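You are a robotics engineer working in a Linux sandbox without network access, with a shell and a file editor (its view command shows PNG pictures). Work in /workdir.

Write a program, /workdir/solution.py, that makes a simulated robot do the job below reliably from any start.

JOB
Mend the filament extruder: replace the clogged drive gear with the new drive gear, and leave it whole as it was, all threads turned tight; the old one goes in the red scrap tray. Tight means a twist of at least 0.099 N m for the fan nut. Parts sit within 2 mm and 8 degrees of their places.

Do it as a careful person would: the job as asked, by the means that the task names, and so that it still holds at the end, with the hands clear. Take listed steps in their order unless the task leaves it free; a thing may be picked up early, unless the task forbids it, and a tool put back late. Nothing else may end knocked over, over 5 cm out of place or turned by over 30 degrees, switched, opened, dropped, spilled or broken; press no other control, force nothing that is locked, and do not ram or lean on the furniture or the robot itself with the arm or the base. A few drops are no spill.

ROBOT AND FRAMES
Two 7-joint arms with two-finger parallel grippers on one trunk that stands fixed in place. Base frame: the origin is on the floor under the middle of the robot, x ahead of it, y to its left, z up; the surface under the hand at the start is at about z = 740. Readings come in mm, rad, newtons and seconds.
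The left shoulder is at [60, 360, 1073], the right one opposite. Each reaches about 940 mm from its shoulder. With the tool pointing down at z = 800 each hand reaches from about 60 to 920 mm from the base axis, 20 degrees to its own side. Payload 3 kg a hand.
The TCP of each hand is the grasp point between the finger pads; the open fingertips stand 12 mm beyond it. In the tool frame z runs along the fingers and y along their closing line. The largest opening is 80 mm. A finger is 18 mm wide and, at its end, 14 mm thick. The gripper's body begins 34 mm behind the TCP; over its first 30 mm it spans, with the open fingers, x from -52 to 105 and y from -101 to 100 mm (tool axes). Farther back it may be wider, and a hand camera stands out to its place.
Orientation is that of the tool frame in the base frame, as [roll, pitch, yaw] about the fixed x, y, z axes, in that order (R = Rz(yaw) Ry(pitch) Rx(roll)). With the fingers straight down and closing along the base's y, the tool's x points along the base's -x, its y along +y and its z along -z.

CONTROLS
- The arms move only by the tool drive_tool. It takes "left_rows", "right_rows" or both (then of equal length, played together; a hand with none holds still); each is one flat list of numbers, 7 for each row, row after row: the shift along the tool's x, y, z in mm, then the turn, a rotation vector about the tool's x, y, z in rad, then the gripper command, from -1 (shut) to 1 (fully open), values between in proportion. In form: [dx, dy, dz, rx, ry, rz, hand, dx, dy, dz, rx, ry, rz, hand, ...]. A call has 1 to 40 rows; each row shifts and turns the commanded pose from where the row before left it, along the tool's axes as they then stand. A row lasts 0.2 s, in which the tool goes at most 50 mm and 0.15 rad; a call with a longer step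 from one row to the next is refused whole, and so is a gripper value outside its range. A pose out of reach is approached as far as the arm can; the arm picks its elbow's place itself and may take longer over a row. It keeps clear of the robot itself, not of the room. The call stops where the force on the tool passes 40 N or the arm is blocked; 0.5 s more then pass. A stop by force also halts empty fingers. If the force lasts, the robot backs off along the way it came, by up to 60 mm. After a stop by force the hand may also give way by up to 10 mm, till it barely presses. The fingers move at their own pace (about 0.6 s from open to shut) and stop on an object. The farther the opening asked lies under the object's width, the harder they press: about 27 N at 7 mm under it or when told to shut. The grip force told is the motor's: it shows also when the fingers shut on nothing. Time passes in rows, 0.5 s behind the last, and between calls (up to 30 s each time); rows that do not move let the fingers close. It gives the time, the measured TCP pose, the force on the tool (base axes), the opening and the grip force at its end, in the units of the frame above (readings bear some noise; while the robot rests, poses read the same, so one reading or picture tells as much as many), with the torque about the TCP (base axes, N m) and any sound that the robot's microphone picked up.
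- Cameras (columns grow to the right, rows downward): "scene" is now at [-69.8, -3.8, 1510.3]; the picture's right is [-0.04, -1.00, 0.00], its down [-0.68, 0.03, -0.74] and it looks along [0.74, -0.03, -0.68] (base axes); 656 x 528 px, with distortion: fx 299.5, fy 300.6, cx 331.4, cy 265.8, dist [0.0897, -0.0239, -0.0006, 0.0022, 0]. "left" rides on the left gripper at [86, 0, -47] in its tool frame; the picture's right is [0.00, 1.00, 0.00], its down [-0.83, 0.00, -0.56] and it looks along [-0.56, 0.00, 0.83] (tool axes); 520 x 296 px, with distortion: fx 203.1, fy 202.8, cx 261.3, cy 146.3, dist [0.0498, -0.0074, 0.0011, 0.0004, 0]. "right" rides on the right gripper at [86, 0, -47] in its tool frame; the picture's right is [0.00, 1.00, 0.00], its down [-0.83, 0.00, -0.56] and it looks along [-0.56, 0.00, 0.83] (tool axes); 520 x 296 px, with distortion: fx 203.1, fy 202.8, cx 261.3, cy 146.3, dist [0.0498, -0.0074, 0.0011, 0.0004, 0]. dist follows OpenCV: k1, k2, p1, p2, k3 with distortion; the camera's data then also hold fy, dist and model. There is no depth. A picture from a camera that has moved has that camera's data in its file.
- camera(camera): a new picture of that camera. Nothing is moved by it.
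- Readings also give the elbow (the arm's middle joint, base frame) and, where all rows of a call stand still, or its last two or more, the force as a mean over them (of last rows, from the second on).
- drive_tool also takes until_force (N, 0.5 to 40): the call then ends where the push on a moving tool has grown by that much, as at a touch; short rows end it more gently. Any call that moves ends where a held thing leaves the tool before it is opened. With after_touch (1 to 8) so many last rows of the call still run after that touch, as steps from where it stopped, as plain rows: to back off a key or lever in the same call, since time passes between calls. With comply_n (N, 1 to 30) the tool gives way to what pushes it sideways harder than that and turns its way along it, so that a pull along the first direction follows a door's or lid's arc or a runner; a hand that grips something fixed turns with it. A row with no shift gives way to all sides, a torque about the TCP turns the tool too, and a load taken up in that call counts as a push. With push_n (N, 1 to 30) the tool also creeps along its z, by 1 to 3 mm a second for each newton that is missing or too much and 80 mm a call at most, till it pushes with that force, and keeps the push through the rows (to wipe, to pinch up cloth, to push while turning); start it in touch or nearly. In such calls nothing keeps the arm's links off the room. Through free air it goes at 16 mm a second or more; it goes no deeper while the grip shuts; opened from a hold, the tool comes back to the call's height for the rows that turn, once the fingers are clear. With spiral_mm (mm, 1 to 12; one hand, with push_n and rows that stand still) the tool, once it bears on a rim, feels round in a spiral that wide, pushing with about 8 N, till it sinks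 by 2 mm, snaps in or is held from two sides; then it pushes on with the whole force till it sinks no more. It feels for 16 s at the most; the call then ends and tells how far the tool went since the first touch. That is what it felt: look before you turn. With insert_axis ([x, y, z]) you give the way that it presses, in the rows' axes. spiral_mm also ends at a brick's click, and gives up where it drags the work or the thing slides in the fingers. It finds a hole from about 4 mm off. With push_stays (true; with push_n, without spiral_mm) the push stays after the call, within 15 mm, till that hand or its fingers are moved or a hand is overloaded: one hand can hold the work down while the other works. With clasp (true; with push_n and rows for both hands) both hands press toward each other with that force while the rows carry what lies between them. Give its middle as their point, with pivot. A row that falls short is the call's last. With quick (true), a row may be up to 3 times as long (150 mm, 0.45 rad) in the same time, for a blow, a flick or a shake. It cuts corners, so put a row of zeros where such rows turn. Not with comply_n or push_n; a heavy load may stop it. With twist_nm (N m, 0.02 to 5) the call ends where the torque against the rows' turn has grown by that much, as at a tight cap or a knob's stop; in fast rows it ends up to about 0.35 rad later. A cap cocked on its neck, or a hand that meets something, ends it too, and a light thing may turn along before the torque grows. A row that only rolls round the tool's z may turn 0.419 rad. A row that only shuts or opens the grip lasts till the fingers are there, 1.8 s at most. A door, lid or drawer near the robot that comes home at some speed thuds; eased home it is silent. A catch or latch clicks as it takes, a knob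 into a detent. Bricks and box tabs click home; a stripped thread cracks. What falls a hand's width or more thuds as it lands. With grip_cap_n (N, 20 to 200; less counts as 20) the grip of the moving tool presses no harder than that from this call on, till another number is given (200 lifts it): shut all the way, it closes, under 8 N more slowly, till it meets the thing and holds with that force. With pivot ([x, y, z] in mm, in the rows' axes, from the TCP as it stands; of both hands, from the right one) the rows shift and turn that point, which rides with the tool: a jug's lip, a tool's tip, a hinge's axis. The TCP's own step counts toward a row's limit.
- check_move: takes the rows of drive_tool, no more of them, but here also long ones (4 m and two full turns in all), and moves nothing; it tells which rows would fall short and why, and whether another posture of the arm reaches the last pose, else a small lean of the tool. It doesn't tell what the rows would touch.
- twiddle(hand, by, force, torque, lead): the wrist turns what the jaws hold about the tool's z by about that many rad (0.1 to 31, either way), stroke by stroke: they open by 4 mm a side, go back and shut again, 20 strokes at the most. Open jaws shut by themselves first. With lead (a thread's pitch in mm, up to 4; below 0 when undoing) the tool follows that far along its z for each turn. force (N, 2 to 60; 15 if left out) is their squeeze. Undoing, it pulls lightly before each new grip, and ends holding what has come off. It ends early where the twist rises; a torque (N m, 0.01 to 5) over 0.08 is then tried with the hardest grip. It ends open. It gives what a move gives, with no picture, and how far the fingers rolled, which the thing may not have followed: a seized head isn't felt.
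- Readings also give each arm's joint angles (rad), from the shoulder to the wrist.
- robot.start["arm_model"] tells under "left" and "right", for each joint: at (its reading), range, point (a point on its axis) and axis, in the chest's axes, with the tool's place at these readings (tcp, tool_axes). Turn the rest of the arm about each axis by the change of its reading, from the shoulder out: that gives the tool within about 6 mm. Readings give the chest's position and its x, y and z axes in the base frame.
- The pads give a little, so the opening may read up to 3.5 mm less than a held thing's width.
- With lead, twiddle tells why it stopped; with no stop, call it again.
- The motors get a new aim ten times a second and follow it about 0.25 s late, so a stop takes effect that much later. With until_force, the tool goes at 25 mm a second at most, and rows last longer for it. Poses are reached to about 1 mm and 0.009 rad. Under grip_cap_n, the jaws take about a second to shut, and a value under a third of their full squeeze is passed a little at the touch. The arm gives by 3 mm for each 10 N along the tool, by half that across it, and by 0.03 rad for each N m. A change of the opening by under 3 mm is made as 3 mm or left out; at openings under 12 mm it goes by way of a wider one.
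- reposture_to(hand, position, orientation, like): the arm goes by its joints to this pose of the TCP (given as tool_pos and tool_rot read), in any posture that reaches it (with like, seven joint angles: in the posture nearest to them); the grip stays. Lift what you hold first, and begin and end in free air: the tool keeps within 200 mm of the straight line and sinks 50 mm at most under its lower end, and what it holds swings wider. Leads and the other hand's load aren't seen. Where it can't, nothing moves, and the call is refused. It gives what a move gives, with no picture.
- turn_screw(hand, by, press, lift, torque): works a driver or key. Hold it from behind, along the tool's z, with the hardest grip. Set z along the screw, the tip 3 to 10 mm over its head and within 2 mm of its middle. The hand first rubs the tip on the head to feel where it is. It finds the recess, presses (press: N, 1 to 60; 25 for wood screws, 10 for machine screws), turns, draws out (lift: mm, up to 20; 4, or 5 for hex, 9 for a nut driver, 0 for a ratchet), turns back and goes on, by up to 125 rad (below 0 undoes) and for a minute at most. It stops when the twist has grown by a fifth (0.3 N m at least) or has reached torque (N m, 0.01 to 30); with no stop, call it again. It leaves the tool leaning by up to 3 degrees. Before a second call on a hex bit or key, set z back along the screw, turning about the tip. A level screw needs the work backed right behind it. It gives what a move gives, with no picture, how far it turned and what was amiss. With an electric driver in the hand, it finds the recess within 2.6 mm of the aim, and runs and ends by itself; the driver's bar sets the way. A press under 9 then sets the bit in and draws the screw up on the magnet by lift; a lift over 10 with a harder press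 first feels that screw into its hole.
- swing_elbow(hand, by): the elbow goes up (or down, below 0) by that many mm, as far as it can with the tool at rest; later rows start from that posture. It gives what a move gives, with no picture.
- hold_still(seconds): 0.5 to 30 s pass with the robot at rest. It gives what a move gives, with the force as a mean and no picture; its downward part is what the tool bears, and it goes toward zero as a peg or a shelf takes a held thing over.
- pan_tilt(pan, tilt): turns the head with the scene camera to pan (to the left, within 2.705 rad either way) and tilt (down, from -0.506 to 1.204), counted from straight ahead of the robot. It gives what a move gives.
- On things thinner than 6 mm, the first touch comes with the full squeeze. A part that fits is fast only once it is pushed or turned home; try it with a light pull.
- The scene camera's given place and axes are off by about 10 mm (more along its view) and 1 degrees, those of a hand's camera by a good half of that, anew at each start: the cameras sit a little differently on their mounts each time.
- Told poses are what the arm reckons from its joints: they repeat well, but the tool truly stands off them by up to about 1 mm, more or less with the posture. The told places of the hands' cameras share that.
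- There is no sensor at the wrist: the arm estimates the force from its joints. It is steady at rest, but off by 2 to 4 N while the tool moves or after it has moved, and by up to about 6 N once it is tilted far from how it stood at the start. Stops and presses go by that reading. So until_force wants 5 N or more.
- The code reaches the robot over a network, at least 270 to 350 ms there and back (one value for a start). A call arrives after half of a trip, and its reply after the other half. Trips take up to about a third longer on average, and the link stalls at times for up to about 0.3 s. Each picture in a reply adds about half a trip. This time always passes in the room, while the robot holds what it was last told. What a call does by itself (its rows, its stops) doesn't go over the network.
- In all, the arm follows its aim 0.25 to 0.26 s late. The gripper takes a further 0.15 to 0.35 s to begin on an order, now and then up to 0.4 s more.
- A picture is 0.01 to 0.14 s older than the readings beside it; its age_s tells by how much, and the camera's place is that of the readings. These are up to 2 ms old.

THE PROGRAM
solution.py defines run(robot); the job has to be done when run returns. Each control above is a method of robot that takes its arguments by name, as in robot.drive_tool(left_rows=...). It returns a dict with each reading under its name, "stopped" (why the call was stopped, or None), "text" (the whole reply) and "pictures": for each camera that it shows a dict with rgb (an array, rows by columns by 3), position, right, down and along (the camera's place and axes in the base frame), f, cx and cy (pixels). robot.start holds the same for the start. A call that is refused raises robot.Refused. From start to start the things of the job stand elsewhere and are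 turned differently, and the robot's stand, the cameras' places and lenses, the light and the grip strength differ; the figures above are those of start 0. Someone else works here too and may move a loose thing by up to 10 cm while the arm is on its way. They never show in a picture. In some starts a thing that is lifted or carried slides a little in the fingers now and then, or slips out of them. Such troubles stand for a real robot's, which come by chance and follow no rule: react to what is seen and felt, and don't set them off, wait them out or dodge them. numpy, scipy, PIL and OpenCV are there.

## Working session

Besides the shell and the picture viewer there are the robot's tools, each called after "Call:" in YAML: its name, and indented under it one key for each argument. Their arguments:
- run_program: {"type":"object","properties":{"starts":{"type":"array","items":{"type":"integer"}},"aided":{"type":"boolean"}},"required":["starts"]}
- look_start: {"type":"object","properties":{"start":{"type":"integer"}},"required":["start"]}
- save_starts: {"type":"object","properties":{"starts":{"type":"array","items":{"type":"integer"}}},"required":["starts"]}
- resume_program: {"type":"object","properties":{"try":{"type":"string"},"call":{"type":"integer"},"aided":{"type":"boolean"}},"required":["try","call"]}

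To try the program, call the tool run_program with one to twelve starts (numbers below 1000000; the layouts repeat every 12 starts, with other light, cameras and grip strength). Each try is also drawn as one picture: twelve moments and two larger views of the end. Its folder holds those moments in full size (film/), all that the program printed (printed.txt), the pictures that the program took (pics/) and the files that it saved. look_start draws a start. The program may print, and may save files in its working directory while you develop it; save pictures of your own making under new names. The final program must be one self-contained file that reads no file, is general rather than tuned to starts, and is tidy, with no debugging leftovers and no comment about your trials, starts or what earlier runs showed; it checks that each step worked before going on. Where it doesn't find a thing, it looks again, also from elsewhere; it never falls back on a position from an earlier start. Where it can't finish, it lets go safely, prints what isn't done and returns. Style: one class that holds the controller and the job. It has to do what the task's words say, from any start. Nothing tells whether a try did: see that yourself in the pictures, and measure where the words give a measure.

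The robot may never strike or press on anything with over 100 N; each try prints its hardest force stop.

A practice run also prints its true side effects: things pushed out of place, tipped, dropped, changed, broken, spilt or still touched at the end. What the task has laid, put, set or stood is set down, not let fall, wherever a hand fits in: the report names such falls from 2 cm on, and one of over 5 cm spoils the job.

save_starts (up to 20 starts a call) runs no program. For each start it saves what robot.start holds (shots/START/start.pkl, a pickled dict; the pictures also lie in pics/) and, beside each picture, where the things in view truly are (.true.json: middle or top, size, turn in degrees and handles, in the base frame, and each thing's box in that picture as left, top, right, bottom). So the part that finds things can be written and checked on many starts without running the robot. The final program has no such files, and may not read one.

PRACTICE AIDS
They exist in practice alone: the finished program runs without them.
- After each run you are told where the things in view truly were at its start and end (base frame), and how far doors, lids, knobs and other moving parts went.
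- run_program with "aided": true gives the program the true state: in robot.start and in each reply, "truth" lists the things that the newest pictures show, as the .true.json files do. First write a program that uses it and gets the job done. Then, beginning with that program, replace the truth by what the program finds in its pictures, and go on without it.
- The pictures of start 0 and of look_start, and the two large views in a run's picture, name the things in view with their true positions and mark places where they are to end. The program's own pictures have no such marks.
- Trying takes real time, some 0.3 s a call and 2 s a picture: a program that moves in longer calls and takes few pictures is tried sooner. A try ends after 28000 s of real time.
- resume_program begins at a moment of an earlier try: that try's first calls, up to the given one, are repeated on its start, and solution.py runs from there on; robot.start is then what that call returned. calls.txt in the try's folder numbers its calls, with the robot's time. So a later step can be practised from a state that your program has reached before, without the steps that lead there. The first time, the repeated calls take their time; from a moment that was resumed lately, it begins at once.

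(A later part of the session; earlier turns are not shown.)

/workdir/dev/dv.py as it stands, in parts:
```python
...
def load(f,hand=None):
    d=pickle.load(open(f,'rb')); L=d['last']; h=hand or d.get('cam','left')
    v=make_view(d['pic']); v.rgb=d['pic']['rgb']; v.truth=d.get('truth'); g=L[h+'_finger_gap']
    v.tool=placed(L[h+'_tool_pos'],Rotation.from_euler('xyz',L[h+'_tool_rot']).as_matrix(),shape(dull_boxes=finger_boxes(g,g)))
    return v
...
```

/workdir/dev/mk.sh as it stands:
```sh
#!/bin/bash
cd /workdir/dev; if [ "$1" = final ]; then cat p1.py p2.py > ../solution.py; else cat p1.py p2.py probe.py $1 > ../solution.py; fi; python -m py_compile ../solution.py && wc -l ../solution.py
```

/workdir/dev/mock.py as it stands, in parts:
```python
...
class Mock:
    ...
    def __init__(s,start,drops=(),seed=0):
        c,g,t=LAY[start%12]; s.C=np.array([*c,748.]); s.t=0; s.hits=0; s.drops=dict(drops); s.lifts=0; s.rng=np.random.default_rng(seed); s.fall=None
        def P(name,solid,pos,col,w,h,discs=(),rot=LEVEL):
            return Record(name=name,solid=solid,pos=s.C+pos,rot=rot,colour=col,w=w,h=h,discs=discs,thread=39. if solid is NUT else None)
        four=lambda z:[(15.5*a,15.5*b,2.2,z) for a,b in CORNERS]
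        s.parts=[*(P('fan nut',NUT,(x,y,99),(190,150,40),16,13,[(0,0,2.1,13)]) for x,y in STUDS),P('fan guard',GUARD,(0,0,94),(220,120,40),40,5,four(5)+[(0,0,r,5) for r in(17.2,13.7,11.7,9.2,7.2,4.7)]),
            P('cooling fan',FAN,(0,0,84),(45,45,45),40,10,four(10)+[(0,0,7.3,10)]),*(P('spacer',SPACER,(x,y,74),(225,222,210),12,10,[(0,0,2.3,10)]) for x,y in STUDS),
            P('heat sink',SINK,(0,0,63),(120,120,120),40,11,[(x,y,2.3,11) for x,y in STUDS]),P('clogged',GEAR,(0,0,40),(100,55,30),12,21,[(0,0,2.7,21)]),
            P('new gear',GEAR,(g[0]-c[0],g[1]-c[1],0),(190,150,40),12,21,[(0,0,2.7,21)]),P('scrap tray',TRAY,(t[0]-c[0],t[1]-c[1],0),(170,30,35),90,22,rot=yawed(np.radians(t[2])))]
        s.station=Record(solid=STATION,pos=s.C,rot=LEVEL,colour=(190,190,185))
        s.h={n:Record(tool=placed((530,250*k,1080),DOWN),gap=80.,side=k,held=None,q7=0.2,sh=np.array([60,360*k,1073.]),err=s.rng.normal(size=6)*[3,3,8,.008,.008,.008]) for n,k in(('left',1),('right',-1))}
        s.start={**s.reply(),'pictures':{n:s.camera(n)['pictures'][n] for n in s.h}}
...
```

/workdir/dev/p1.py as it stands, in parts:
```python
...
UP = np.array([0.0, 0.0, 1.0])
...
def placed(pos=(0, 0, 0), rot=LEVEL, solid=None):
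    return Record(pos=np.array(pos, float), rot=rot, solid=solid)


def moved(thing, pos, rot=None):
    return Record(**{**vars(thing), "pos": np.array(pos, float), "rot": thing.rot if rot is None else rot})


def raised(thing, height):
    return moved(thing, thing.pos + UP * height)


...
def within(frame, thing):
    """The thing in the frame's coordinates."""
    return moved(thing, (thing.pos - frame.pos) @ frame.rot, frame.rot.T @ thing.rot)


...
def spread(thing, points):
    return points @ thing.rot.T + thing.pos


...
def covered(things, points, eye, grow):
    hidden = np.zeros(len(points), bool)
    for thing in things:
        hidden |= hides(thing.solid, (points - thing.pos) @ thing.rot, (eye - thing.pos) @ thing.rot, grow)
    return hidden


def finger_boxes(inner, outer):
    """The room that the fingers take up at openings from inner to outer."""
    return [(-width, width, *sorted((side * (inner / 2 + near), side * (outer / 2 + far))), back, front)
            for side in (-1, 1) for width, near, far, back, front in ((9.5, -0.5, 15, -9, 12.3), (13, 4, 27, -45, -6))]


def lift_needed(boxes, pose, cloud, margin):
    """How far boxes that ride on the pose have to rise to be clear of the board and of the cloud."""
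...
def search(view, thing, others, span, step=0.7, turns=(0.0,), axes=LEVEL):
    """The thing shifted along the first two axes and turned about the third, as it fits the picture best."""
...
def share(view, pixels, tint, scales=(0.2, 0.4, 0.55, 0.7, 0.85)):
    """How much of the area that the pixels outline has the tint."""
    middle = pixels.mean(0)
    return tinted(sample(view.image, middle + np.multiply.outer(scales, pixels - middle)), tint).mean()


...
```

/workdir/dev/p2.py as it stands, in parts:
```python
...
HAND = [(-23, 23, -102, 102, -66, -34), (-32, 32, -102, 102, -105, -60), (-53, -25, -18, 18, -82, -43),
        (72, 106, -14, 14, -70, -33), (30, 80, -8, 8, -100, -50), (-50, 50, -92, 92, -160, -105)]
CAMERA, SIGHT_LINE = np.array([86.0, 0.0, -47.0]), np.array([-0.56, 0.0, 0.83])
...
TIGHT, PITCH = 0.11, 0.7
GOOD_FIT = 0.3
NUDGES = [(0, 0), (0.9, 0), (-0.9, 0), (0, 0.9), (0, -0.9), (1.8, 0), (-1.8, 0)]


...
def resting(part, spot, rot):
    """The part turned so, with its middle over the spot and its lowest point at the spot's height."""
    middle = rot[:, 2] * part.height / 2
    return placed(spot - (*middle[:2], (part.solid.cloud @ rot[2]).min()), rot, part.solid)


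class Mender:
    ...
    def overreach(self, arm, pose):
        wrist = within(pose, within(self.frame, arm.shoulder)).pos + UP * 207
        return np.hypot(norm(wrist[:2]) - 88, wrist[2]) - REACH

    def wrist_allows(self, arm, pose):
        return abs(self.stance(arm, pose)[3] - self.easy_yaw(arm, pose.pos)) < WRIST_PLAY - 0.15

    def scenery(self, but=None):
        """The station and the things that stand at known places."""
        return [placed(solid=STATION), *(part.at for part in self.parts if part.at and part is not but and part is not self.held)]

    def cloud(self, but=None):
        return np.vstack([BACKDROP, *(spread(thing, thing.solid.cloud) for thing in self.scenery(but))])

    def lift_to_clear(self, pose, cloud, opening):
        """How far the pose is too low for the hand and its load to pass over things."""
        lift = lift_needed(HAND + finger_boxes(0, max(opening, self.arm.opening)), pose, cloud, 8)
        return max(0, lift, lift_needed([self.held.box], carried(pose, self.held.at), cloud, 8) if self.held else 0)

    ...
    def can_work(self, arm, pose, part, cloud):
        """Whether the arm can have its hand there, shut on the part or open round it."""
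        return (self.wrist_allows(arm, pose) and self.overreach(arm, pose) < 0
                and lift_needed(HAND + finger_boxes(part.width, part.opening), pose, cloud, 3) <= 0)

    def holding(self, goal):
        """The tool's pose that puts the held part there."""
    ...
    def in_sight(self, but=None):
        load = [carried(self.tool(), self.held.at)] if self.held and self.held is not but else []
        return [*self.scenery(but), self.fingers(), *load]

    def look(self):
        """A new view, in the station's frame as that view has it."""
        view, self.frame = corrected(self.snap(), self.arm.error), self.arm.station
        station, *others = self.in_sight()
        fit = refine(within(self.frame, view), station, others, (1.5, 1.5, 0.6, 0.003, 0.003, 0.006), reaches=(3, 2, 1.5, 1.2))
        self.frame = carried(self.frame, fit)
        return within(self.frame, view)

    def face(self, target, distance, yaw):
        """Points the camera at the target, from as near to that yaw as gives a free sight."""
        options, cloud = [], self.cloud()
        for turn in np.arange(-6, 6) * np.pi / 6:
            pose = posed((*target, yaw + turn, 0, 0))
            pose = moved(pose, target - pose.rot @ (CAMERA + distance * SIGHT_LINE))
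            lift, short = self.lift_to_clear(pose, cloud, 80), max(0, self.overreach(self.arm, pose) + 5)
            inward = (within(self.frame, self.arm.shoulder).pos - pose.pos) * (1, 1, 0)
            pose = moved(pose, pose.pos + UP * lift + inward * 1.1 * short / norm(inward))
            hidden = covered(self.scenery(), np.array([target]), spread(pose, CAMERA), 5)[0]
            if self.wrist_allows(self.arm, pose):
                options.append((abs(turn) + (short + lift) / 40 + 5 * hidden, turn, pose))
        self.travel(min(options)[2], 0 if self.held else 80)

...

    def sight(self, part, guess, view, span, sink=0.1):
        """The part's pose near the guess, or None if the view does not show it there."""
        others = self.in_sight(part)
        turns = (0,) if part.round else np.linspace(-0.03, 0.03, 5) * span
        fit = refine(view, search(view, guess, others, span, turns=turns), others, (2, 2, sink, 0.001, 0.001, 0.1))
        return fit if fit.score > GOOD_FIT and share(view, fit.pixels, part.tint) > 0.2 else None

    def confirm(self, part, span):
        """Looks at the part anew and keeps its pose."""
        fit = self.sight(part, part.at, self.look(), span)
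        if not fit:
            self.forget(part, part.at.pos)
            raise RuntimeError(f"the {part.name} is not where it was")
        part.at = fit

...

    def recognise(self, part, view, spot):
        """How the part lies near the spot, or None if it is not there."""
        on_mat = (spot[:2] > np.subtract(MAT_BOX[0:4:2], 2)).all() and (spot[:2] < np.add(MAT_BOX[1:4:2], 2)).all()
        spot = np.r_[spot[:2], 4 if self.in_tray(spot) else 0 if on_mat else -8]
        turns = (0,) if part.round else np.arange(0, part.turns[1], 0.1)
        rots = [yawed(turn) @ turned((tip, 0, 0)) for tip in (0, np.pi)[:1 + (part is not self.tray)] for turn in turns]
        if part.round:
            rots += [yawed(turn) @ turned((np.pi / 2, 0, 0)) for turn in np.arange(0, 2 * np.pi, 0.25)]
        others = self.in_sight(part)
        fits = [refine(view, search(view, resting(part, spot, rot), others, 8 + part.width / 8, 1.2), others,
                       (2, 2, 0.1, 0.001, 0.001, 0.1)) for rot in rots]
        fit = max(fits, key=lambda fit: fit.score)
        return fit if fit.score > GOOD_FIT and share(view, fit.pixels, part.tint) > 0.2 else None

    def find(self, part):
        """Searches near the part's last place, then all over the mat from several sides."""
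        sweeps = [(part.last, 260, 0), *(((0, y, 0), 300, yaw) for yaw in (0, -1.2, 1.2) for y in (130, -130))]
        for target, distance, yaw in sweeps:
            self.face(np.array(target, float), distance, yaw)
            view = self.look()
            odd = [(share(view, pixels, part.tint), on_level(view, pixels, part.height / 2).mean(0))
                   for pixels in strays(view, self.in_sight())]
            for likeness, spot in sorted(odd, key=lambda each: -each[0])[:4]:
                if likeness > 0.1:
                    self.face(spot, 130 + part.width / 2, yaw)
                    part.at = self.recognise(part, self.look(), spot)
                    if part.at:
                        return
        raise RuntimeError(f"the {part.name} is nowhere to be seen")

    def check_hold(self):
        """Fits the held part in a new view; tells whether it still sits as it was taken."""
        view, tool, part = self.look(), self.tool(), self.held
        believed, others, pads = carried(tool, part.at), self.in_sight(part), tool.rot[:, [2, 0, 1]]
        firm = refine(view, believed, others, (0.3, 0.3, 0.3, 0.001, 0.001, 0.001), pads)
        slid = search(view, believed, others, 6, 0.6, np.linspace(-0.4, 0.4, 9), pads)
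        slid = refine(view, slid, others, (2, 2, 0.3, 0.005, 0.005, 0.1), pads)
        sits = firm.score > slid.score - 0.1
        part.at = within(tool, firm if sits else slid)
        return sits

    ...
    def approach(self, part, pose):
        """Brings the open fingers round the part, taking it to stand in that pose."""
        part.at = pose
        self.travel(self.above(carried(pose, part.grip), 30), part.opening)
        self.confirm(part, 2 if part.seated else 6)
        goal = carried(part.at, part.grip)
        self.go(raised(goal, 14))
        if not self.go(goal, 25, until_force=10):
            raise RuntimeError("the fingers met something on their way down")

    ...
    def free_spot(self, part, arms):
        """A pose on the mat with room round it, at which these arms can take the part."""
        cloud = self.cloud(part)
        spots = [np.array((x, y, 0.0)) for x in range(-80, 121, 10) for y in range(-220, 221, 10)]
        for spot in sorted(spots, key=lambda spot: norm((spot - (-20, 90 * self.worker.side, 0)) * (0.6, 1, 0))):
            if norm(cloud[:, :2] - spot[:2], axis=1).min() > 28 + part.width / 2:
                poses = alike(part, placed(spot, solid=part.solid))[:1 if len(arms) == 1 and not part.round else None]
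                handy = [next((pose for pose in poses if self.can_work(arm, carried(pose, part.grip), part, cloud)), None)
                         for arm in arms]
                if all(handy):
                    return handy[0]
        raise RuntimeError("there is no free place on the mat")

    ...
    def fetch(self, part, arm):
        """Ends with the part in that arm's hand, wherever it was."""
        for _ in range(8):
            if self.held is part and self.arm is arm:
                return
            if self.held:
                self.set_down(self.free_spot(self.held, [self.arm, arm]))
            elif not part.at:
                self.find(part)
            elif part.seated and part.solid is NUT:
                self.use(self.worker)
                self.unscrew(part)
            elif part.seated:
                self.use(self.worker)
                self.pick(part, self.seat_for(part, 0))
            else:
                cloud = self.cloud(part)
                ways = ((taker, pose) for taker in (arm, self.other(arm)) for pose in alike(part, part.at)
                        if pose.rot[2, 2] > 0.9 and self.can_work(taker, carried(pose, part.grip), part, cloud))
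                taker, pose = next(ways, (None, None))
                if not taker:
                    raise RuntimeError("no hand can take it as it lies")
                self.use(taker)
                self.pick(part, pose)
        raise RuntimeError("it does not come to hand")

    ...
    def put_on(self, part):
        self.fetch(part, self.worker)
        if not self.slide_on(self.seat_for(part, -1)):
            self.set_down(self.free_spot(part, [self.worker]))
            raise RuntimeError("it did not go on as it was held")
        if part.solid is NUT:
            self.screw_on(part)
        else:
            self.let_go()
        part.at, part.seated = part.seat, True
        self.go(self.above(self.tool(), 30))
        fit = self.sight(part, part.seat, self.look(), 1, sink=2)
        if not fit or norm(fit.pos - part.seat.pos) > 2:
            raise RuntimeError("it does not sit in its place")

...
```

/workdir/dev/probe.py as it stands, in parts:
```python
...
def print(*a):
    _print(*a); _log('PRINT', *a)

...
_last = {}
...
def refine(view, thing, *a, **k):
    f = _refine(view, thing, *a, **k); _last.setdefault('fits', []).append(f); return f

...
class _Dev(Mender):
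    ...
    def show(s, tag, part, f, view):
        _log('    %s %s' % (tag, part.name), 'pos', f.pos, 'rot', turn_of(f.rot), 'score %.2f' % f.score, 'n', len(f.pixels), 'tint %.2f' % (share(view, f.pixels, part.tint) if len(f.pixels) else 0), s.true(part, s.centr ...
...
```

```bash
cd /workdir/dev && cat > t2.py <<'EOF'
from ld import *
import dv
cal=pickle.load(open('cal.pkl','rb'))
def mk(f,s,stage):
    d=pickle.load(open(f,'rb')); m=Mender(Record(start=d['last'],camera=lambda camera:{'pictures':{'left':d['pic']}})); x=cal[s]
    m.arm.error=x[:6]; m.arm.station=m.frame=placed((*x[6:8],748)); m.rgb=d['pic']['rgb']
    for p in m.stack[:7-stage]: p.at=None
    return m
def tst(f,s,stage,idx):
    m=mk(f,s,stage); v=m.look(); o=[]
    for i in idx:
        p=m.parts[i]; others=m.in_sight(p); fit=refine(v,p.seat,others,(.5,.5,2,.001,.001,.02)); o.append('%s d%s sc %.2f n%d tint %.2f'%(p.name,(fit.pos-p.seat.pos).round(1),fit.score,len(fit.pixels),share(v,fit.pixels,p.tint) if len(fit.pixels) else 0))
    print(f[14:],*o,sep=' | '); return m
for s in(0,1,2,7):
    for i in(1,3,4,6): tst(f'/workdir/runs/004_start{s}/v{i}.pkl',s,7,(0,1,2))
for n,st,idx in(('new_done',0,(8,6,4)),('heat_done',1,(6,4,5,3)),('nylonA_done',3,(4,5,3)),('nylonB_done',3,(4,5,3,2)),('cool_done',4,(3,2,0,1)),('guard_done',5,(2,0,1))):
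    tst(f'/workdir/runs/008_start7/{n}.pkl','b7',st,idx)
EOF
python t2.py 2>&1 | cut -c1-250
```

```text
004_start0/v1.pkl | fan nut d[ 0.1 -0.   0.1] sc 0.49 n75 tint 0.88 | fan nut d[0.  0.  0.2] sc 0.58 n75 tint 0.91 | fan guard d[-0.1 -0.   0. ] sc 0.70 n233 tint 0.78
004_start0/v3.pkl | fan nut d[-0.   0.1  0.4] sc 0.43 n44 tint 0.90 | fan nut d[-0.   0.2  0. ] sc 0.59 n75 tint 0.86 | fan guard d[-0.1  0.1 -0.1] sc 0.69 n253 tint 0.85
004_start0/v4.pkl | fan nut d[ 0.   0.1 -0. ] sc 0.52 n77 tint 0.92 | fan nut d[ 0.1 -0.   0. ] sc 0.54 n75 tint 0.85 | fan guard d[-0.1  0.1  0. ] sc 0.69 n205 tint 0.81
004_start0/v6.pkl | fan nut d[ 0.1 -0.1  0.1] sc 0.58 n75 tint 0.90 | fan nut d[0.1 0.  0. ] sc 0.52 n77 tint 0.78 | fan guard d[ 0.1 -0.1 -0.1] sc 0.74 n255 tint 0.88
004_start1/v1.pkl | fan nut d[ 0.1 -0.1  0.1] sc 0.48 n75 tint 0.94 | fan nut d[0.1 0.1 0.2] sc 0.53 n75 tint 0.93 | fan guard d[-0.  -0.1  0.1] sc 0.62 n235 tint 0.95
004_start1/v3.pkl | fan nut d[-0.1  0.1  0.6] sc 0.35 n24 tint 0.90 | fan nut d[0.  0.1 0. ] sc 0.56 n75 tint 0.92 | fan guard d[-0.   0.1  0. ] sc 0.59 n209 tint 0.98
004_start1/v4.pkl | fan nut d[ 0.1  0.2 -0.1] sc 0.51 n76 tint 0.95 | fan nut d[0.1 0.  0.4] sc 0.43 n43 tint 0.80 | fan guard d[-0.   0.1  0.1] sc 0.62 n200 tint 0.94
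004_start1/v6.pkl | fan nut d[ 0.1 -0.  -0.3] sc 0.50 n75 tint 0.95 | fan nut d[ 0.2 -0.  -0.1] sc 0.51 n76 tint 0.78 | fan guard d[0.3 0.1 0.1] sc 0.67 n254 tint 0.97
004_start2/v1.pkl | fan nut d[ 0.  -0.1 -0. ] sc 0.49 n75 tint 0.96 | fan nut d[ 0.1 -0.1  0.1] sc 0.46 n75 tint 0.93 | fan guard d[-0.1 -0.   0. ] sc 0.63 n233 tint 0.87
004_start2/v3.pkl | fan nut d[ 0.  -0.   0.5] sc 0.40 n26 tint 0.84 | fan nut d[0.  0.2 0. ] sc 0.54 n75 tint 0.91 | fan guard d[ 0.   0.1 -0.1] sc 0.62 n222 tint 0.92
004_start2/v4.pkl | fan nut d[ 0.   0.1 -0.1] sc 0.50 n75 tint 0.95 | fan nut d[ 0.1  0.  -0. ] sc 0.47 n75 tint 0.90 | fan guard d[-0.1  0.2  0.1] sc 0.63 n216 tint 0.87
004_start2/v6.pkl | fan nut d[ 0.   0.  -0.1] sc 0.52 n75 tint 0.96 | fan nut d[0. 0. 0.] sc 0.54 n75 tint 0.90 | fan guard d[0.  0.1 0. ] sc 0.70 n252 tint 0.98
004_start7/v1.pkl | fan nut d[ 0.  -0.1  0. ] sc 0.52 n75 tint 0.92 | fan nut d[0.1 0.1 0.2] sc 0.54 n75 tint 0.91 | fan guard d[-0.  0.  0.] sc 0.66 n233 tint 0.85
004_start7/v3.pkl | fan nut d[-0.   0.   0.6] sc 0.33 n45 tint 0.85 | fan nut d[0.  0.2 0.1] sc 0.57 n75 tint 0.90 | fan guard d[-0.1  0.1  0. ] sc 0.66 n226 tint 0.95
004_start7/v4.pkl | fan nut d[ 0.   0.  -0.1] sc 0.50 n75 tint 0.94 | fan nut d[0.1 0.1 0.1] sc 0.50 n75 tint 0.89 | fan guard d[-0.2  0.2  0.1] sc 0.66 n212 tint 0.86
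004_start7/v6.pkl | fan nut d[ 0.1 -0.  -0. ] sc 0.55 n75 tint 0.91 | fan nut d[ 0.1 -0.   0.1] sc 0.56 n76 tint 0.79 | fan guard d[0.1 0.  0. ] sc 0.74 n255 tint 0.97
008_start7/new_done.pkl | new gear d[0. 0. 0.] sc -1.00 n0 tint 0.00 | heat sink d[-0.1  0.1 -0.1] sc 0.06 n177 tint 0.15 | spacer d[ 0.  -0.   0.2] sc 0.02 n51 tint 0.55
008_start7/heat_done.pkl | heat sink d[-0.1  0.6 -0. ] sc 0.46 n173 tint 1.00 | spacer d[ 0.  -0.1  0.1] sc 0.03 n47 tint 0.92 | spacer d[ 0.   0.1 -0. ] sc 0.02 n40 tint 0.57 | fan d[ 0.2 -0.3  0.2] sc 0.14 n250 tint 0.71
008_start7/nylonA_done.pkl | spacer d[-0.   0.   0.4] sc 0.41 n47 tint 1.00 | spacer d[ 0.  -0.1  0.9] sc 0.09 n51 tint 0.63 | fan d[ 0.  -0.2  0.2] sc 0.16 n240 tint 0.56
008_start7/nylonB_done.pkl | spacer d[-0.2  0.1  0.6] sc 0.59 n50 tint 1.00 | spacer d[-0.1 -0.5  0.1] sc 0.58 n40 tint 1.00 | fan d[ 0.3 -0.2  0.4] sc 0.19 n253 tint 0.79 | fan guard d[-0.1 -0.2 -0.8] sc 0.17 n324 tint 0.00
008_start7/cool_done.pkl | fan d[ 0.6  0.2 -0.2] sc 0.64 n243 tint 1.00 | fan guard d[ 0.  -0.2 -0.1] sc 0.17 n302 tint 0.00 | fan nut d[-0.1 -0.  -0.9] sc 0.07 n78 tint 0.00 | fan nut d[ 0.  -0.   0.4] sc 0.06 n84 tint 0.00
008_start7/guard_done.pkl | fan guard d[ 0.7 -0.2  0.1] sc 0.74 n305 tint 0.96 | fan nut d[ 0.   0.1 -0.8] sc 0.00 n74 tint 0.40 | fan nut d[-0.1 -0.  -0.3] sc 0.04 n75 tint 0.03
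```

```bash
cd /workdir/dev && python - <<'EOF'
s=open('p2.py').read()
s=s.replace('''            lift, short = self.lift_to_clear(pose, cloud, 80), max(0, self.overreach(self.arm, pose) + 5)
            inward = (within(self.frame, self.arm.shoulder).pos - pose.pos) * (1, 1, 0)
            pose = moved(pose, pose.pos + UP * lift + inward * 1.1 * short / norm(inward))
''','''            short = max(0, self.overreach(self.arm, pose) + 5)
            inward = (within(self.frame, self.arm.shoulder).pos - pose.pos) * (1, 1, 0)
            pose = moved(pose, pose.pos + inward * 1.1 * short / norm(inward))
            lift = self.lift_to_clear(pose, cloud, 80)
            pose = raised(pose, lift)
''')
s=s.replace('''        self.confirm(part, 2 if part.seated else 6)
        goal''','''        self.confirm(part, 6)
        goal''')
s=s.replace('''        fit = self.sight(part, part.at, self.look(), span)
        if not fit:''','''        view = self.look()
        fit = part.at if part.seated else self.sight(part, part.at, view, span)
        if not fit:''')
s=s.replace('''    def sight(self, part, guess, view, span, sink=0.1):''','''    def sight(self, part, guess, view, span):''')
s=s.replace("others, (2, 2, sink, 0.001, 0.001, 0.1))","others, (2, 2, 0.1, 0.001, 0.001, 0.1))")
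s=s.replace('''    def confirm(self, part, span):''','''    def on_seat(self, part, view):
        fit = refine(view, part.seat, self.in_sight(part), (0.5, 0.5, 2, 0.001, 0.001, 0.02))
        return fit.score > GOOD_FIT and share(view, fit.pixels, part.tint) > 0.4 and norm(fit.pos - part.seat.pos) < 1.7

    def confirm(self, part, span):''')
s=s.replace('''        fit = self.sight(part, part.seat, self.look(), 1, sink=2)
        if not fit or norm(fit.pos - part.seat.pos) > 2:
''','''        if not self.on_seat(part, self.look()):
''')
open('p2.py','w').write(s)
s=open('probe.py').read()
s=s.replace('''    def recognise(''','''    def on_seat(s, part, view):
        r = super().on_seat(part, view); s.show('seat' if r else 'NOSEAT', part, _last['fits'][-1], view); return r
    def recognise(''',1)
open('probe.py','w').write(s)
s=open('mock.py').read()
s=s.replace("(220,120,40)","(170,70,20)").replace("(190,150,40)","(220,190,70)")
open('mock.py','w').write(s)
EOF
./mk.sh; export OMP_NUM_THREADS=1; (time timeout 500 python mock.py 7) 2>&1 | tail -20 | cut -c1-600 &  timeout 500 python mock.py 6 2>&1 | tail -20 | cut -c1-600; wait
```

```text
1065 ../solution.py
   MOCK HIT [ -23.   23. -102.  102.  -66.  -36.] [[-14.05  15.89 106.  ]] [ 0.  -0.1 69.4] 853.3
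   MOCK HIT [ -23.   23. -102.  102.  -66.  -36.] [[-14.05  15.89 106.  ]] [ 0.  -0.1 69.4] 853.3
   MOCK HIT [ -23.   23. -102.  102.  -66.  -36.] [[-14.05  15.89 106.  ]] [ 0.  -0.1 69.4] 853.3
clogged gear: the clogged gear is not where it was
clogged gear: no hand can take it as it lies
clogged gear: no hand can take it as it lies
clogged gear: no hand can take it as it lies
clogged gear: no hand can take it as it lies
clogged gear: no hand can take it as it lies
clogged gear: no hand can take it as it lies
clogged gear: no hand can take it as it lies
Giving up: the clogged gear keeps failing. Not done: scrap clogged gear, put_on new gear, put_on heat sink, put_on spacer, put_on spacer, put_on fan, put_on fan guard, put_on fan nut, put_on fan nut
t 393 hits 3 [('fan nut', [-20.0, 90.0, 0.0], np.float64(1.0)), ('fan nut', [-70.0, 89.8, 0.0], np.float64(1.0)), ('fan guard', [39.9, 89.9, 0.0], np.float64(1.0)), ('cooling fan', [-19.9, 149.9, 0.0], np.float64(1.0)), ('spacer', [-80.0, 139.8, 0.0], np.float64(1.0)), ('spacer', [40.1, 150.1, 0.0], np.float64(1.0)), ('heat sink', [-80.1, 200.1, 0.0], np.float64(1.0)), ('clogged', [-60.0, 40.1, 0.0], np.float64(1.0)), ('new gear', [-41.0, -214.0, 0.0], np.float64(1.0))] in tray [194.2 166.2   0. ]

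real	0m12.425s
user	0m12.091s
sys	0m0.240s
   MOCK HIT [ -23.   23. -102.  102.  -66.  -36.] [[-14.05  15.89 106.  ]] [ 0.1 -0.1 69.3] 853.3
   MOCK HIT [ -23.   23. -102.  102.  -66.  -36.] [[-14.05  15.89 106.  ]] [ 0.1 -0.1 69.3] 853.3
   MOCK HIT [ -23.   23. -102.  102.  -66.  -36.] [[-14.05  15.89 106.  ]] [ 0.1 -0.1 69.3] 853.3
clogged gear: the scrap tray is not where it was
fan: it did not go on as it was held
fan: it did not go on as it was held
fan: it did not go on as it was held
fan: it did not go on as it was held
fan: it did not go on as it was held
fan: it did not go on as it was held
fan: it did not go on as it was held
fan: it did not go on as it was held
Giving up: the fan keeps failing. Not done: put_on fan, put_on fan guard, put_on fan nut, put_on fan nut
t 629 hits 3 [('fan nut', [-20.0, 90.1, 0.0], np.float64(1.0)), ('fan nut', [-70.0, 90.0, 0.0], np.float64(1.0)), ('fan guard', [39.9, 89.9, 0.0], np.float64(1.0)), ('cooling fan', [-20.0, 156.1, 0.0], np.float64(1.0)), ('spacer', [-15.5, 15.5, 74.1], np.float64(1.0)), ('spacer', [15.5, -15.4, 74.4], np.float64(1.0)), ('heat sink', [-0.1, -0.0, 63.3], np.float64(1.0)), ('clogged', [110.1, -9.0, 4.0], np.float64(1.0)), ('new gear', [-0.1, 0.1, 40.2], np.float64(1.0))] in tray [ 0. -0.  4.]
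```

```bash
cd /workdir/dev && grep -B8 -A14 -m1 "not where" /tmp/mock7/log.txt | cut -c1-200; echo; grep -B4 -m1 "not where" /tmp/mock6/log.txt | cut -c1-200;  grep -B6 -m2 "did not go" /tmp/mock6/log.txt | cut -c1-200
```

```text
CAL right [ 3.54  2.9  -5.67] [-9.72 -2.75 -2.06] [715.01  30.01 748.  ] [0.09 0.   3.49] [0.55 0.55 0.55 0.38 0.28 0.58]
  217 t365 pick.approach.travel r [654.9, 69.7, 807.4] F 0 g 20.0 0 q7 -1.34 
    218 look [0.18 0.19 0.02] [-0.79 -0.01 -0.16] score 0.59 n 824
    sight clogged gear pos [-59.97  40.16  -0.  ] rot [-0.    0.    2.75] score 0.64 n 59 tint 1.00 TRUE d [-0.1 -0.1  0.1] yaw None tilt 0 z None
  219 t367 pick.approach.go r [655.0, 70.2, 791.4] F 0 g 20.0 0 q7 -1.34 
  220 t368 pick.approach.go r [655.1, 70.2, 777.4] F 0 g 20.0 0 q7 -1.34 
    221 look [0.19 0.21 0.04] [-0.71  0.1  -0.16] score 0.59 n 472
    NOSIGHT clogged gear pos [-59.97  40.16  -0.  ] rot [-0.    0.    2.75] score -1.00 n 0 tint 0.00 TRUE d [-0.1 -0.1  0.1] yaw None tilt 0 z None
PRINT clogged gear: the clogged gear is not where it was
  222 t370 main.back_off.go r [655.1, 70.2, 802.0] F 0 g 20.0 0 q7 -1.34 
  223 t374 find.face.travel r [595.5, 70.1, 916.9] F 0 g 80.0 0 q7 0.67 
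    224 look [ 0.06  0.39 -0.04] [ 0.46  1.28 -0.82] score 0.57 n 1259
  225 t376 find.face.travel r [666.5, 70.4, 824.3] F 0 g 80.0 0 q7 0.61 
    226 look [ 0.22  0.08 -0.04] [ 0.42  0.8  -0.25] score 0.61 n 885
    recog clogged gear pos [-59.99  40.11  20.8 ] rot [-3.14 -0.   -0.  ] score 0.68 n 55 tint 1.00 TRUE d [-0.1  0.1  0.1] yaw None tilt 0 z None
    recog clogged gear pos [-59.98  40.09  -0.  ] rot [ 0. -0.  0.] score 0.67 n 79 tint 1.00 TRUE d [-0.1  0.1  0.1] yaw None tilt 0 z None
    recog clogged gear pos [-65.19  40.37   5.83] rot [1.23 1.18 1.18] score 0.40 n 56 tint 0.96 TRUE d [-5.3  0.2  4.6] yaw None tilt 0 z None
PRINT clogged gear: no hand can take it as it lies
  227 t378 main.back_off.go r [666.5, 70.3, 834.3] F 0 g 80.0 0 q7 0.61 
PRINT clogged gear: no hand can take it as it lies
  228 t379 main.back_off.go r [666.6, 70.3, 844.3] F 0 g 80.0 0 q7 0.61 
PRINT clogged gear: no hand can take it as it lies
  229 t381 main.back_off.go r [666.6, 70.3, 854.3] F 0 g 80.0 0 q7 0.61 

  211 t347 fetch.pick.go l [715.1, 29.9, 856.0] F 0 g 11.0 0 q7 -0.32 
  212 t349 main.scrap.travel l [798.0, 42.2, 831.9] F 0 g 11.0 0 q7 0.02 
    213 look [-0.   -0.4  -0.04] [-0.29  0.38 -0.12] score 0.66 n 589
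    NOSIGHT scrap tray pos [102.98   4.24   0.  ] rot [-0.   -0.    2.79] score 0.28 n 222 tint 0.93 TRUE d [  7.  -13.3   0.1] yaw None tilt 0 z None
PRINT clogged gear: the scrap tray is not where it was
    hold slid fan d [-4.15 -0.    1.92] turn [ 0. -0. -0.] score 0.71 n 250 TRUE d [-0.  10.5 -7.8] yaw None tilt 24 z None
  307 t479 put_on.set_down.go l [694.9, 189.4, 763.3] F 0 g 39.4 0 q7 -1.3 
  308 t480 set_down.let_go.set_fingers l [694.9, 189.4, 763.3] F 0 g 52.0 0 q7 -1.3 
  309 t482 put_on.set_down.go l [694.9, 189.5, 793.6] F 0 g 52.0 0 q7 -1.3 
    310 look [ 0.45 -0.02 -0.01] [-0.62  1.36 -0.19] score 0.50 n 898
    sight fan pos [-20.1  155.39   0.02] rot [-0. -0. -0.] score 0.53 n 279 tint 1.00 TRUE d [0.  0.6 0.1] yaw None tilt 0 z None
PRINT fan: it did not go on as it was held
--
    hold slid fan d [-6.32 -0.    2.76] turn [ 0.  0. -0.] score 0.71 n 252 TRUE d [-0.  12.6 -7.8] yaw None tilt 24 z None
  324 t499 put_on.set_down.go l [694.9, 189.1, 763.4] F 0 g 39.3 0 q7 -1.3 
  325 t500 set_down.let_go.set_fingers l [694.9, 189.1, 763.4] F 0 g 52.0 0 q7 -1.3 
  326 t502 put_on.set_down.go l [695.0, 189.2, 793.8] F 0 g 52.0 0 q7 -1.3 
    327 look [ 0.45 -0.03  0.03] [-0.76  1.42 -0.35] score 0.49 n 896
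    sight fan pos [-20.08 155.43   0.01] rot [-0.  0.  0.] score 0.54 n 279 tint 1.00 TRUE d [0.  0.2 0. ] yaw None tilt 0 z None
PRINT fan: it did not go on as it was held
```

```bash
cd /workdir/dev && grep -A22 "STEP put_on fan call" /tmp/mock6/log.txt | cut -c1-200; grep -A8 "STEP find scrap" /tmp/mock6/log.txt | cut -c1-200
```

```text
STEP put_on fan call 294 t 462.0 cpu 16
  295 t465 pick.approach.travel l [694.5, 179.4, 791.7] F 0 g 52.0 0 q7 -1.29 
    296 look [ 0.54 -0.03  0.01] [-0.42  0.06 -0.09] score 0.70 n 381
    sight fan pos [-20.03 149.94   0.02] rot [-0.  0.  0.] score 0.54 n 279 tint 1.00 TRUE d [-0.  0.  0.] yaw None tilt 0 z None
  297 t466 pick.approach.go l [695.1, 179.9, 775.5] F 0 g 52.0 0 q7 -1.29 
  298 t468 pick.approach.go l [695.0, 179.9, 761.6] F 0 g 52.0 0 q7 -1.29 
    299 look [ 0.43  0.18 -0.23] [ 1.    0.12 -0.92] score 0.74 n 84
    sight fan pos [-20.04 149.69   0.04] rot [-0.  0.  0.] score 0.53 n 279 tint 1.00 TRUE d [-0.   0.1  0. ] yaw None tilt 0 z None
  300 t469 pick.grasp.set_fingers l [695.0, 179.9, 761.6] F 0 g 39.4 0 q7 -1.29 
  301 t470 fetch.pick.go l [695.0, 179.9, 773.6] F 0 g 39.4 0 q7 -1.29 
  302 t473 put_on.slide_on.travel l [715.5, 30.1, 875.4] F 0 g 39.4 0 q7 -1.1 
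  303 t474 put_on.slide_on.go l [715.5, 30.2, 872.4] F 0 g 39.4 0 q7 -1.1 
    304 look [-0.04 -0.12 -0.11] [-0.21 -0.32  0.05] score 0.60 n 541
    SLID firm fan d [-0.   -0.   -0.05] turn [-0. -0.  0.] score 0.53 n 253 TRUE d [-0.  0. -0.] yaw None tilt 0 z None
    SLID slid fan d [-6.47 -0.   -5.17] turn [ 0.    0.42 -0.  ] score 0.67 n 249 TRUE d [-0.1  8.5 -4.7] yaw None tilt 0 z None
  305 t478 put_on.set_down.travel l [694.4, 189.2, 763.0] F 0 g 39.4 0 q7 -1.3 
    306 look [0.45 0.05 0.04] [-0.85  0.9   0.22] score 0.48 n 305
    hold firm fan d [ 0.01 -0.01  0.06] turn [ 0.  0. -0.] score 0.66 n 249 TRUE d [-0.   5.9 -7.8] yaw None tilt 24 z None
    hold slid fan d [-4.15 -0.    1.92] turn [ 0. -0. -0.] score 0.71 n 250 TRUE d [-0.  10.5 -7.8] yaw None tilt 24 z None
  307 t479 put_on.set_down.go l [694.9, 189.4, 763.3] F 0 g 39.4 0 q7 -1.3 
  308 t480 set_down.let_go.set_fingers l [694.9, 189.4, 763.3] F 0 g 52.0 0 q7 -1.3 
  309 t482 put_on.set_down.go l [694.9, 189.5, 793.6] F 0 g 52.0 0 q7 -1.3 
    310 look [ 0.45 -0.02 -0.01] [-0.62  1.36 -0.19] score 0.50 n 898
STEP find scrap tray call 11 t 20.0 cpu 3
  12 t26 find.face.travel l [655.5, 29.9, 916.8] F 0 g 80.0 0 q7 0.51 
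    13 look [ 0.01  0.19 -0.02] [ 0.34  0.98 -0.18] score 0.59 n 1182
  14 t29 find.face.travel l [754.1, 6.5, 879.6] F 0 g 80.0 0 q7 0.47 
    15 look [-0.12 -0.16  0.  ] [ 0.32  0.59 -0.26] score 0.59 n 1014
    NORECOG scrap tray pos [101.17 -33.53  -0.  ] rot [ 0.   -0.    1.23] score 0.18 n 171 tint 0.57 TRUE d [ 8.8 24.3  0.1] yaw None tilt 0 z None
    NORECOG scrap tray pos [101.17 -33.52  -0.  ] rot [0.   0.   1.22] score 0.18 n 171 tint 0.57 TRUE d [ 8.8 24.3  0.1] yaw None tilt 0 z None
    NORECOG scrap tray pos [101.03 -33.94   0.  ] rot [-0.   -0.    1.23] score 0.18 n 172 tint 0.56 TRUE d [ 8.9 24.7  0.1] yaw None tilt 0 z None
  16 t31 find.face.travel l [795.2, 106.2, 857.3] F 0 g 80.0 0 q7 0.34 
```

```bash
cd /workdir/dev && python - <<'EOF'
s=open('p2.py').read()
s=s.replace('''        fits = [refine(view, search(view, resting(part, spot, rot), others, 8 + part.width / 8, 1.2), others,
                       (2, 2, 0.1, 0.001, 0.001, 0.1)) for rot in rots]
        fit = max(fits, key=lambda fit: fit.score)
''','''        fits = [search(view, resting(part, spot, rot), others, 8 + part.width / 4, 0.9 + part.width / 60) for rot in rots]
        fits = [refine(view, fit, others, (3, 3, 0.1, 0.001, 0.001, 0.1), reaches=(3, 2, 1.5, 1.2)) for fit in fits]
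        fit = max(fits, key=lambda fit: fit.score + 0.03 * fit.rot[2, 2])
''')
s=s.replace("sits = firm.score > slid.score - 0.1","sits = firm.score > 0.25")
s=s.replace('''        return (self.wrist_allows(arm, pose) and self.overreach(arm, pose) < 0
                and lift_needed(HAND + finger_boxes(part.width, part.opening), pose, cloud, 3) <= 0)
''','''        return (self.wrist_allows(arm, pose) and self.overreach(arm, pose) < 0
                and lift_needed(HAND + finger_boxes(part.width, part.opening), pose, cloud, 3) <= 0
                and not covered(self.scenery(part), pose.pos[None] - UP * 8, spread(raised(pose, 15), CAMERA), 3)[0])
''')
s=s.replace('''            if norm(cloud[:, :2] - spot[:2], axis=1).min() > 28 + part.width / 2:''','''            if norm(cloud[:, :2] - spot[:2], axis=1).min() > 28 + part.width / 2 and abs(spot[1]) > 80:''')
open('p2.py','w').write(s)
EOF
./mk.sh; export OMP_NUM_THREADS=1; for p in "7 6" "0 1" "2 11" "4 9" "3 5" "8 10"; do for s in $p; do (timeout 300 python mock.py $s 2>&1 | grep -v "106.  ]] \[.* 69\." | tail -8 | cut -c1-520 | sed "s/np.float64//g; s/^/$s: /") & done; wait; done
```

```text
1066 ../solution.py
6: fan nut: it does not sit in its place
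6: fan nut: it does not sit in its place
6: fan nut: it does not sit in its place
6: fan nut: it does not sit in its place
6: fan nut: it does not sit in its place
6: fan nut: it does not sit in its place
6: Giving up: the fan nut keeps failing. Not done: put_on fan nut
6: t 2217 hits 3 [('fan nut', [-15.5, 15.4, 99.0], (1.0)), ('fan nut', [15.5, -15.6, 99.0], (1.0)), ('fan guard', [-0.1, -0.5, 93.8], (1.0)), ('cooling fan', [-0.0, -0.1, 84.1], (1.0)), ('spacer', [-15.5, 15.5, 74.2], (1.0)), ('spacer', [15.5, -15.4, 74.4], (1.0)), ('heat sink', [0.1, -0.0, 63.2], (1.0)), ('clogged', [110.1, -9.0, 4.0], (1.0)), ('new gear', [-0.1, 0.0, 40.3], (1.0))] in tray [ 0.  -0.1  4. ]
7: fan nut: it does not sit in its place
7: fan nut: it does not sit in its place
7: fan nut: it does not sit in its place
7: fan nut: it does not sit in its place
7: fan nut: it does not sit in its place
7: fan nut: it does not sit in its place
7: Giving up: the fan nut keeps failing. Not done: put_on fan nut
7: t 2252 hits 3 [('fan nut', [-15.5, 15.6, 99.0], (1.0)), ('fan nut', [15.4, -15.6, 99.0], (1.0)), ('fan guard', [-0.0, -0.7, 93.8], (1.0)), ('cooling fan', [-0.1, -0.1, 84.2], (1.0)), ('spacer', [-15.5, 15.5, 74.3], (1.0)), ('spacer', [15.5, -15.5, 74.2], (1.0)), ('heat sink', [0.0, 0.1, 63.2], (1.0)), ('clogged', [70.0, -180.0, 4.0], (1.0)), ('new gear', [-0.1, 0.1, 40.3], (1.0))] in tray [ 0. -0.  4.]
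0: The extruder is mended.
0: t 774 hits 3 [('fan nut', [-15.4, 15.5, 99.0], (1.0)), ('fan nut', [15.5, -15.6, 99.0], (1.0)), ('fan guard', [-0.1, -0.5, 93.8], (1.0)), ('cooling fan', [-0.1, -0.2, 84.1], (1.0)), ('spacer', [-15.6, 15.6, 74.3], (1.0)), ('spacer', [15.6, -15.3, 74.4], (1.0)), ('heat sink', [-0.0, -0.1, 63.2], (1.0)), ('clogged', [34.7, -189.4, 4.0], (1.0)), ('new gear', [-0.1, 0.1, 40.3], (1.0))] in tray [0.  9.9 4. ]
1: fan nut: it does not sit in its place
1: fan nut: it does not sit in its place
1: fan nut: it does not sit in its place
1: fan nut: it does not sit in its place
1: fan nut: it does not sit in its place
1: fan nut: it does not sit in its place
1: Giving up: the fan nut keeps failing. Not done: put_on fan nut
1: t 2237 hits 3 [('fan nut', [-15.5, 15.5, 99.0], (1.0)), ('fan nut', [15.4, -15.5, 99.0], (1.0)), ('fan guard', [-0.1, -0.4, 93.9], (1.0)), ('cooling fan', [-0.0, 0.0, 84.2], (1.0)), ('spacer', [-15.5, 15.6, 74.2], (1.0)), ('spacer', [15.5, -15.6, 74.2], (1.0)), ('heat sink', [-0.0, 0.1, 63.2], (1.0)), ('clogged', [4.0, -207.1, 4.0], (1.0)), ('new gear', [-0.1, -0.0, 40.2], (1.0))] in tray [-0.  -0.1  4. ]
11: The extruder is mended.
11: t 735 hits 3 [('fan nut', [-15.4, 15.6, 99.0], (1.0)), ('fan nut', [15.6, -15.6, 99.0], (1.0)), ('fan guard', [-0.1, -0.5, 93.9], (1.0)), ('cooling fan', [-0.0, -0.0, 84.1], (1.0)), ('spacer', [-15.5, 15.6, 74.3], (1.0)), ('spacer', [15.5, -15.5, 74.1], (1.0)), ('heat sink', [0.1, 0.1, 63.3], (1.0)), ('clogged', [29.1, -201.1, 4.0], (1.0)), ('new gear', [-0.1, 0.1, 40.3], (1.0))] in tray [-0.  -0.1  4. ]
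2: fan nut: it does not sit in its place
2: fan nut: it does not sit in its place
2: fan nut: it does not sit in its place
2: fan nut: it does not sit in its place
2: fan nut: it does not sit in its place
2: fan nut: it does not sit in its place
2: Giving up: the fan nut keeps failing. Not done: put_on fan nut
2: t 2235 hits 3 [('fan nut', [-15.5, 15.7, 99.0], (1.0)), ('fan nut', [15.6, -15.4, 99.0], (1.0)), ('fan guard', [-0.1, -0.6, 93.8], (1.0)), ('cooling fan', [-0.0, 0.0, 84.2], (1.0)), ('spacer', [-15.5, 15.4, 74.1], (1.0)), ('spacer', [15.4, -15.5, 74.3], (1.0)), ('heat sink', [0.1, -0.0, 63.2], (1.0)), ('clogged', [-9.0, -204.9, 4.0], (1.0)), ('new gear', [-0.0, 0.1, 40.3], (1.0))] in tray [0.1 0.  4. ]
9: The extruder is mended.
9: t 735 hits 3 [('fan nut', [-15.4, 15.4, 99.0], (1.0)), ('fan nut', [15.5, -15.5, 99.0], (1.0)), ('fan guard', [-0.0, -0.4, 94.0], (1.0)), ('cooling fan', [0.0, 0.0, 84.1], (1.0)), ('spacer', [-15.6, 15.5, 74.1], (1.0)), ('spacer', [15.5, -15.5, 74.1], (1.0)), ('heat sink', [0.1, 0.2, 63.4], (1.0)), ('clogged', [21.0, -152.1, 4.0], (1.0)), ('new gear', [-0.1, 0.1, 40.3], (1.0))] in tray [-0.1 -0.   4. ]
4: fan nut: it does not sit in its place
4: The extruder is mended.
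4: t 944 hits 3 [('fan nut', [-15.4, 15.6, 99.0], (1.0)), ('fan nut', [15.5, -15.7, 99.0], (1.0)), ('fan guard', [-0.1, -0.6, 93.8], (1.0)), ('cooling fan', [-0.1, 0.1, 84.1], (1.0)), ('spacer', [-15.5, 15.5, 74.3], (1.0)), ('spacer', [15.4, -15.4, 74.3], (1.0)), ('heat sink', [0.0, 0.3, 63.3], (1.0)), ('clogged', [-1.0, -207.0, 4.0], (1.0)), ('new gear', [-0.1, -0.0, 40.2], (1.0))] in tray [-0. -0.  4.]
3: fan nut: it does not sit in its place
3: fan nut: it does not sit in its place
3: fan nut: it does not sit in its place
3: fan nut: it does not sit in its place
3: fan nut: it does not sit in its place
3: fan nut: it does not sit in its place
3: Giving up: the fan nut keeps failing. Not done: put_on fan nut
3: t 2196 hits 3 [('fan nut', [-15.6, 15.5, 99.0], (1.0)), ('fan nut', [15.4, -15.5, 99.0], (1.0)), ('fan guard', [0.0, -0.6, 93.9], (1.0)), ('cooling fan', [0.0, 0.0, 84.1], (1.0)), ('spacer', [-15.6, 15.6, 74.3], (1.0)), ('spacer', [15.5, -15.4, 74.4], (1.0)), ('heat sink', [0.0, 0.1, 63.2], (1.0)), ('clogged', [26.1, -120.4, 4.0], (1.0)), ('new gear', [-0.0, -0.1, 40.2], (1.0))] in tray [0.1 9.9 4. ]
5: fan nut: it does not sit in its place
5: fan nut: it does not sit in its place
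5: fan nut: it does not sit in its place
5: fan nut: it does not sit in its place
5: fan nut: it does not sit in its place
5: fan nut: it does not sit in its place
5: Giving up: the fan nut keeps failing. Not done: put_on fan nut
5: t 2240 hits 3 [('fan nut', [-15.5, 15.6, 99.0], (1.0)), ('fan nut', [15.5, -15.7, 99.0], (1.0)), ('fan guard', [-0.1, -0.5, 93.8], (1.0)), ('cooling fan', [0.0, 0.0, 84.1], (1.0)), ('spacer', [-15.6, 15.5, 74.2], (1.0)), ('spacer', [15.5, -15.3, 74.4], (1.0)), ('heat sink', [-0.0, 0.1, 63.2], (1.0)), ('clogged', [70.0, -180.1, 4.0], (1.0)), ('new gear', [-0.1, 0.1, 40.2], (1.0))] in tray [-0.  -0.1  4. ]
10: fan nut: it does not sit in its place
10: fan nut: it does not sit in its place
10: fan nut: it does not sit in its place
10: fan nut: it does not sit in its place
10: fan nut: it does not sit in its place
10: fan nut: it does not sit in its place
10: Giving up: the fan nut keeps failing. Not done: put_on fan nut
10: t 2196 hits 3 [('fan nut', [-15.5, 15.6, 99.0], (1.0)), ('fan nut', [15.4, -15.5, 99.0], (1.0)), ('fan guard', [-0.1, -0.7, 93.8], (1.0)), ('cooling fan', [-0.1, -0.1, 84.2], (1.0)), ('spacer', [-15.6, 15.5, 74.3], (1.0)), ('spacer', [15.5, -15.3, 74.3], (1.0)), ('heat sink', [-0.1, 0.1, 63.2], (1.0)), ('clogged', [61.9, -120.1, 4.0], (1.0)), ('new gear', [-0.1, 0.0, 40.2], (1.0))] in tray [-0.1  9.9  4. ]
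8: fan nut: it does not sit in its place
8: fan nut: it does not sit in its place
8: fan nut: it does not sit in its place
8: fan nut: it does not sit in its place
8: fan nut: it does not sit in its place
8: fan nut: it does not sit in its place
8: Giving up: the fan nut keeps failing. Not done: put_on fan nut
8: t 2235 hits 3 [('fan nut', [-15.5, 15.5, 99.0], (1.0)), ('fan nut', [15.4, -15.5, 99.0], (1.0)), ('fan guard', [-0.1, -0.5, 93.9], (1.0)), ('cooling fan', [-0.0, 0.0, 84.2], (1.0)), ('spacer', [-15.6, 15.6, 74.4], (1.0)), ('spacer', [15.5, -15.4, 74.4], (1.0)), ('heat sink', [0.0, 0.1, 63.3], (1.0)), ('clogged', [79.0, -122.1, 4.0], (1.0)), ('new gear', [0.0, 0.0, 40.2], (1.0))] in tray [-0.  -0.1  4. ]
```

```bash
cd /workdir/dev && sed -i 's/        for _ in range(8):\n            try/XX/' p2.py && python - <<'EOF'
s=open('p2.py').read()
s=s.replace('''        for _ in range(8):
            try:''','''        for _ in range(TRIES):
            try:''').replace("GOOD_FIT = 0.3\n","GOOD_FIT = 0.3\nTRIES = 3\n")
open('p2.py','w').write(s)
EOF
./mk.sh
```

```text
1067 ../solution.py
```

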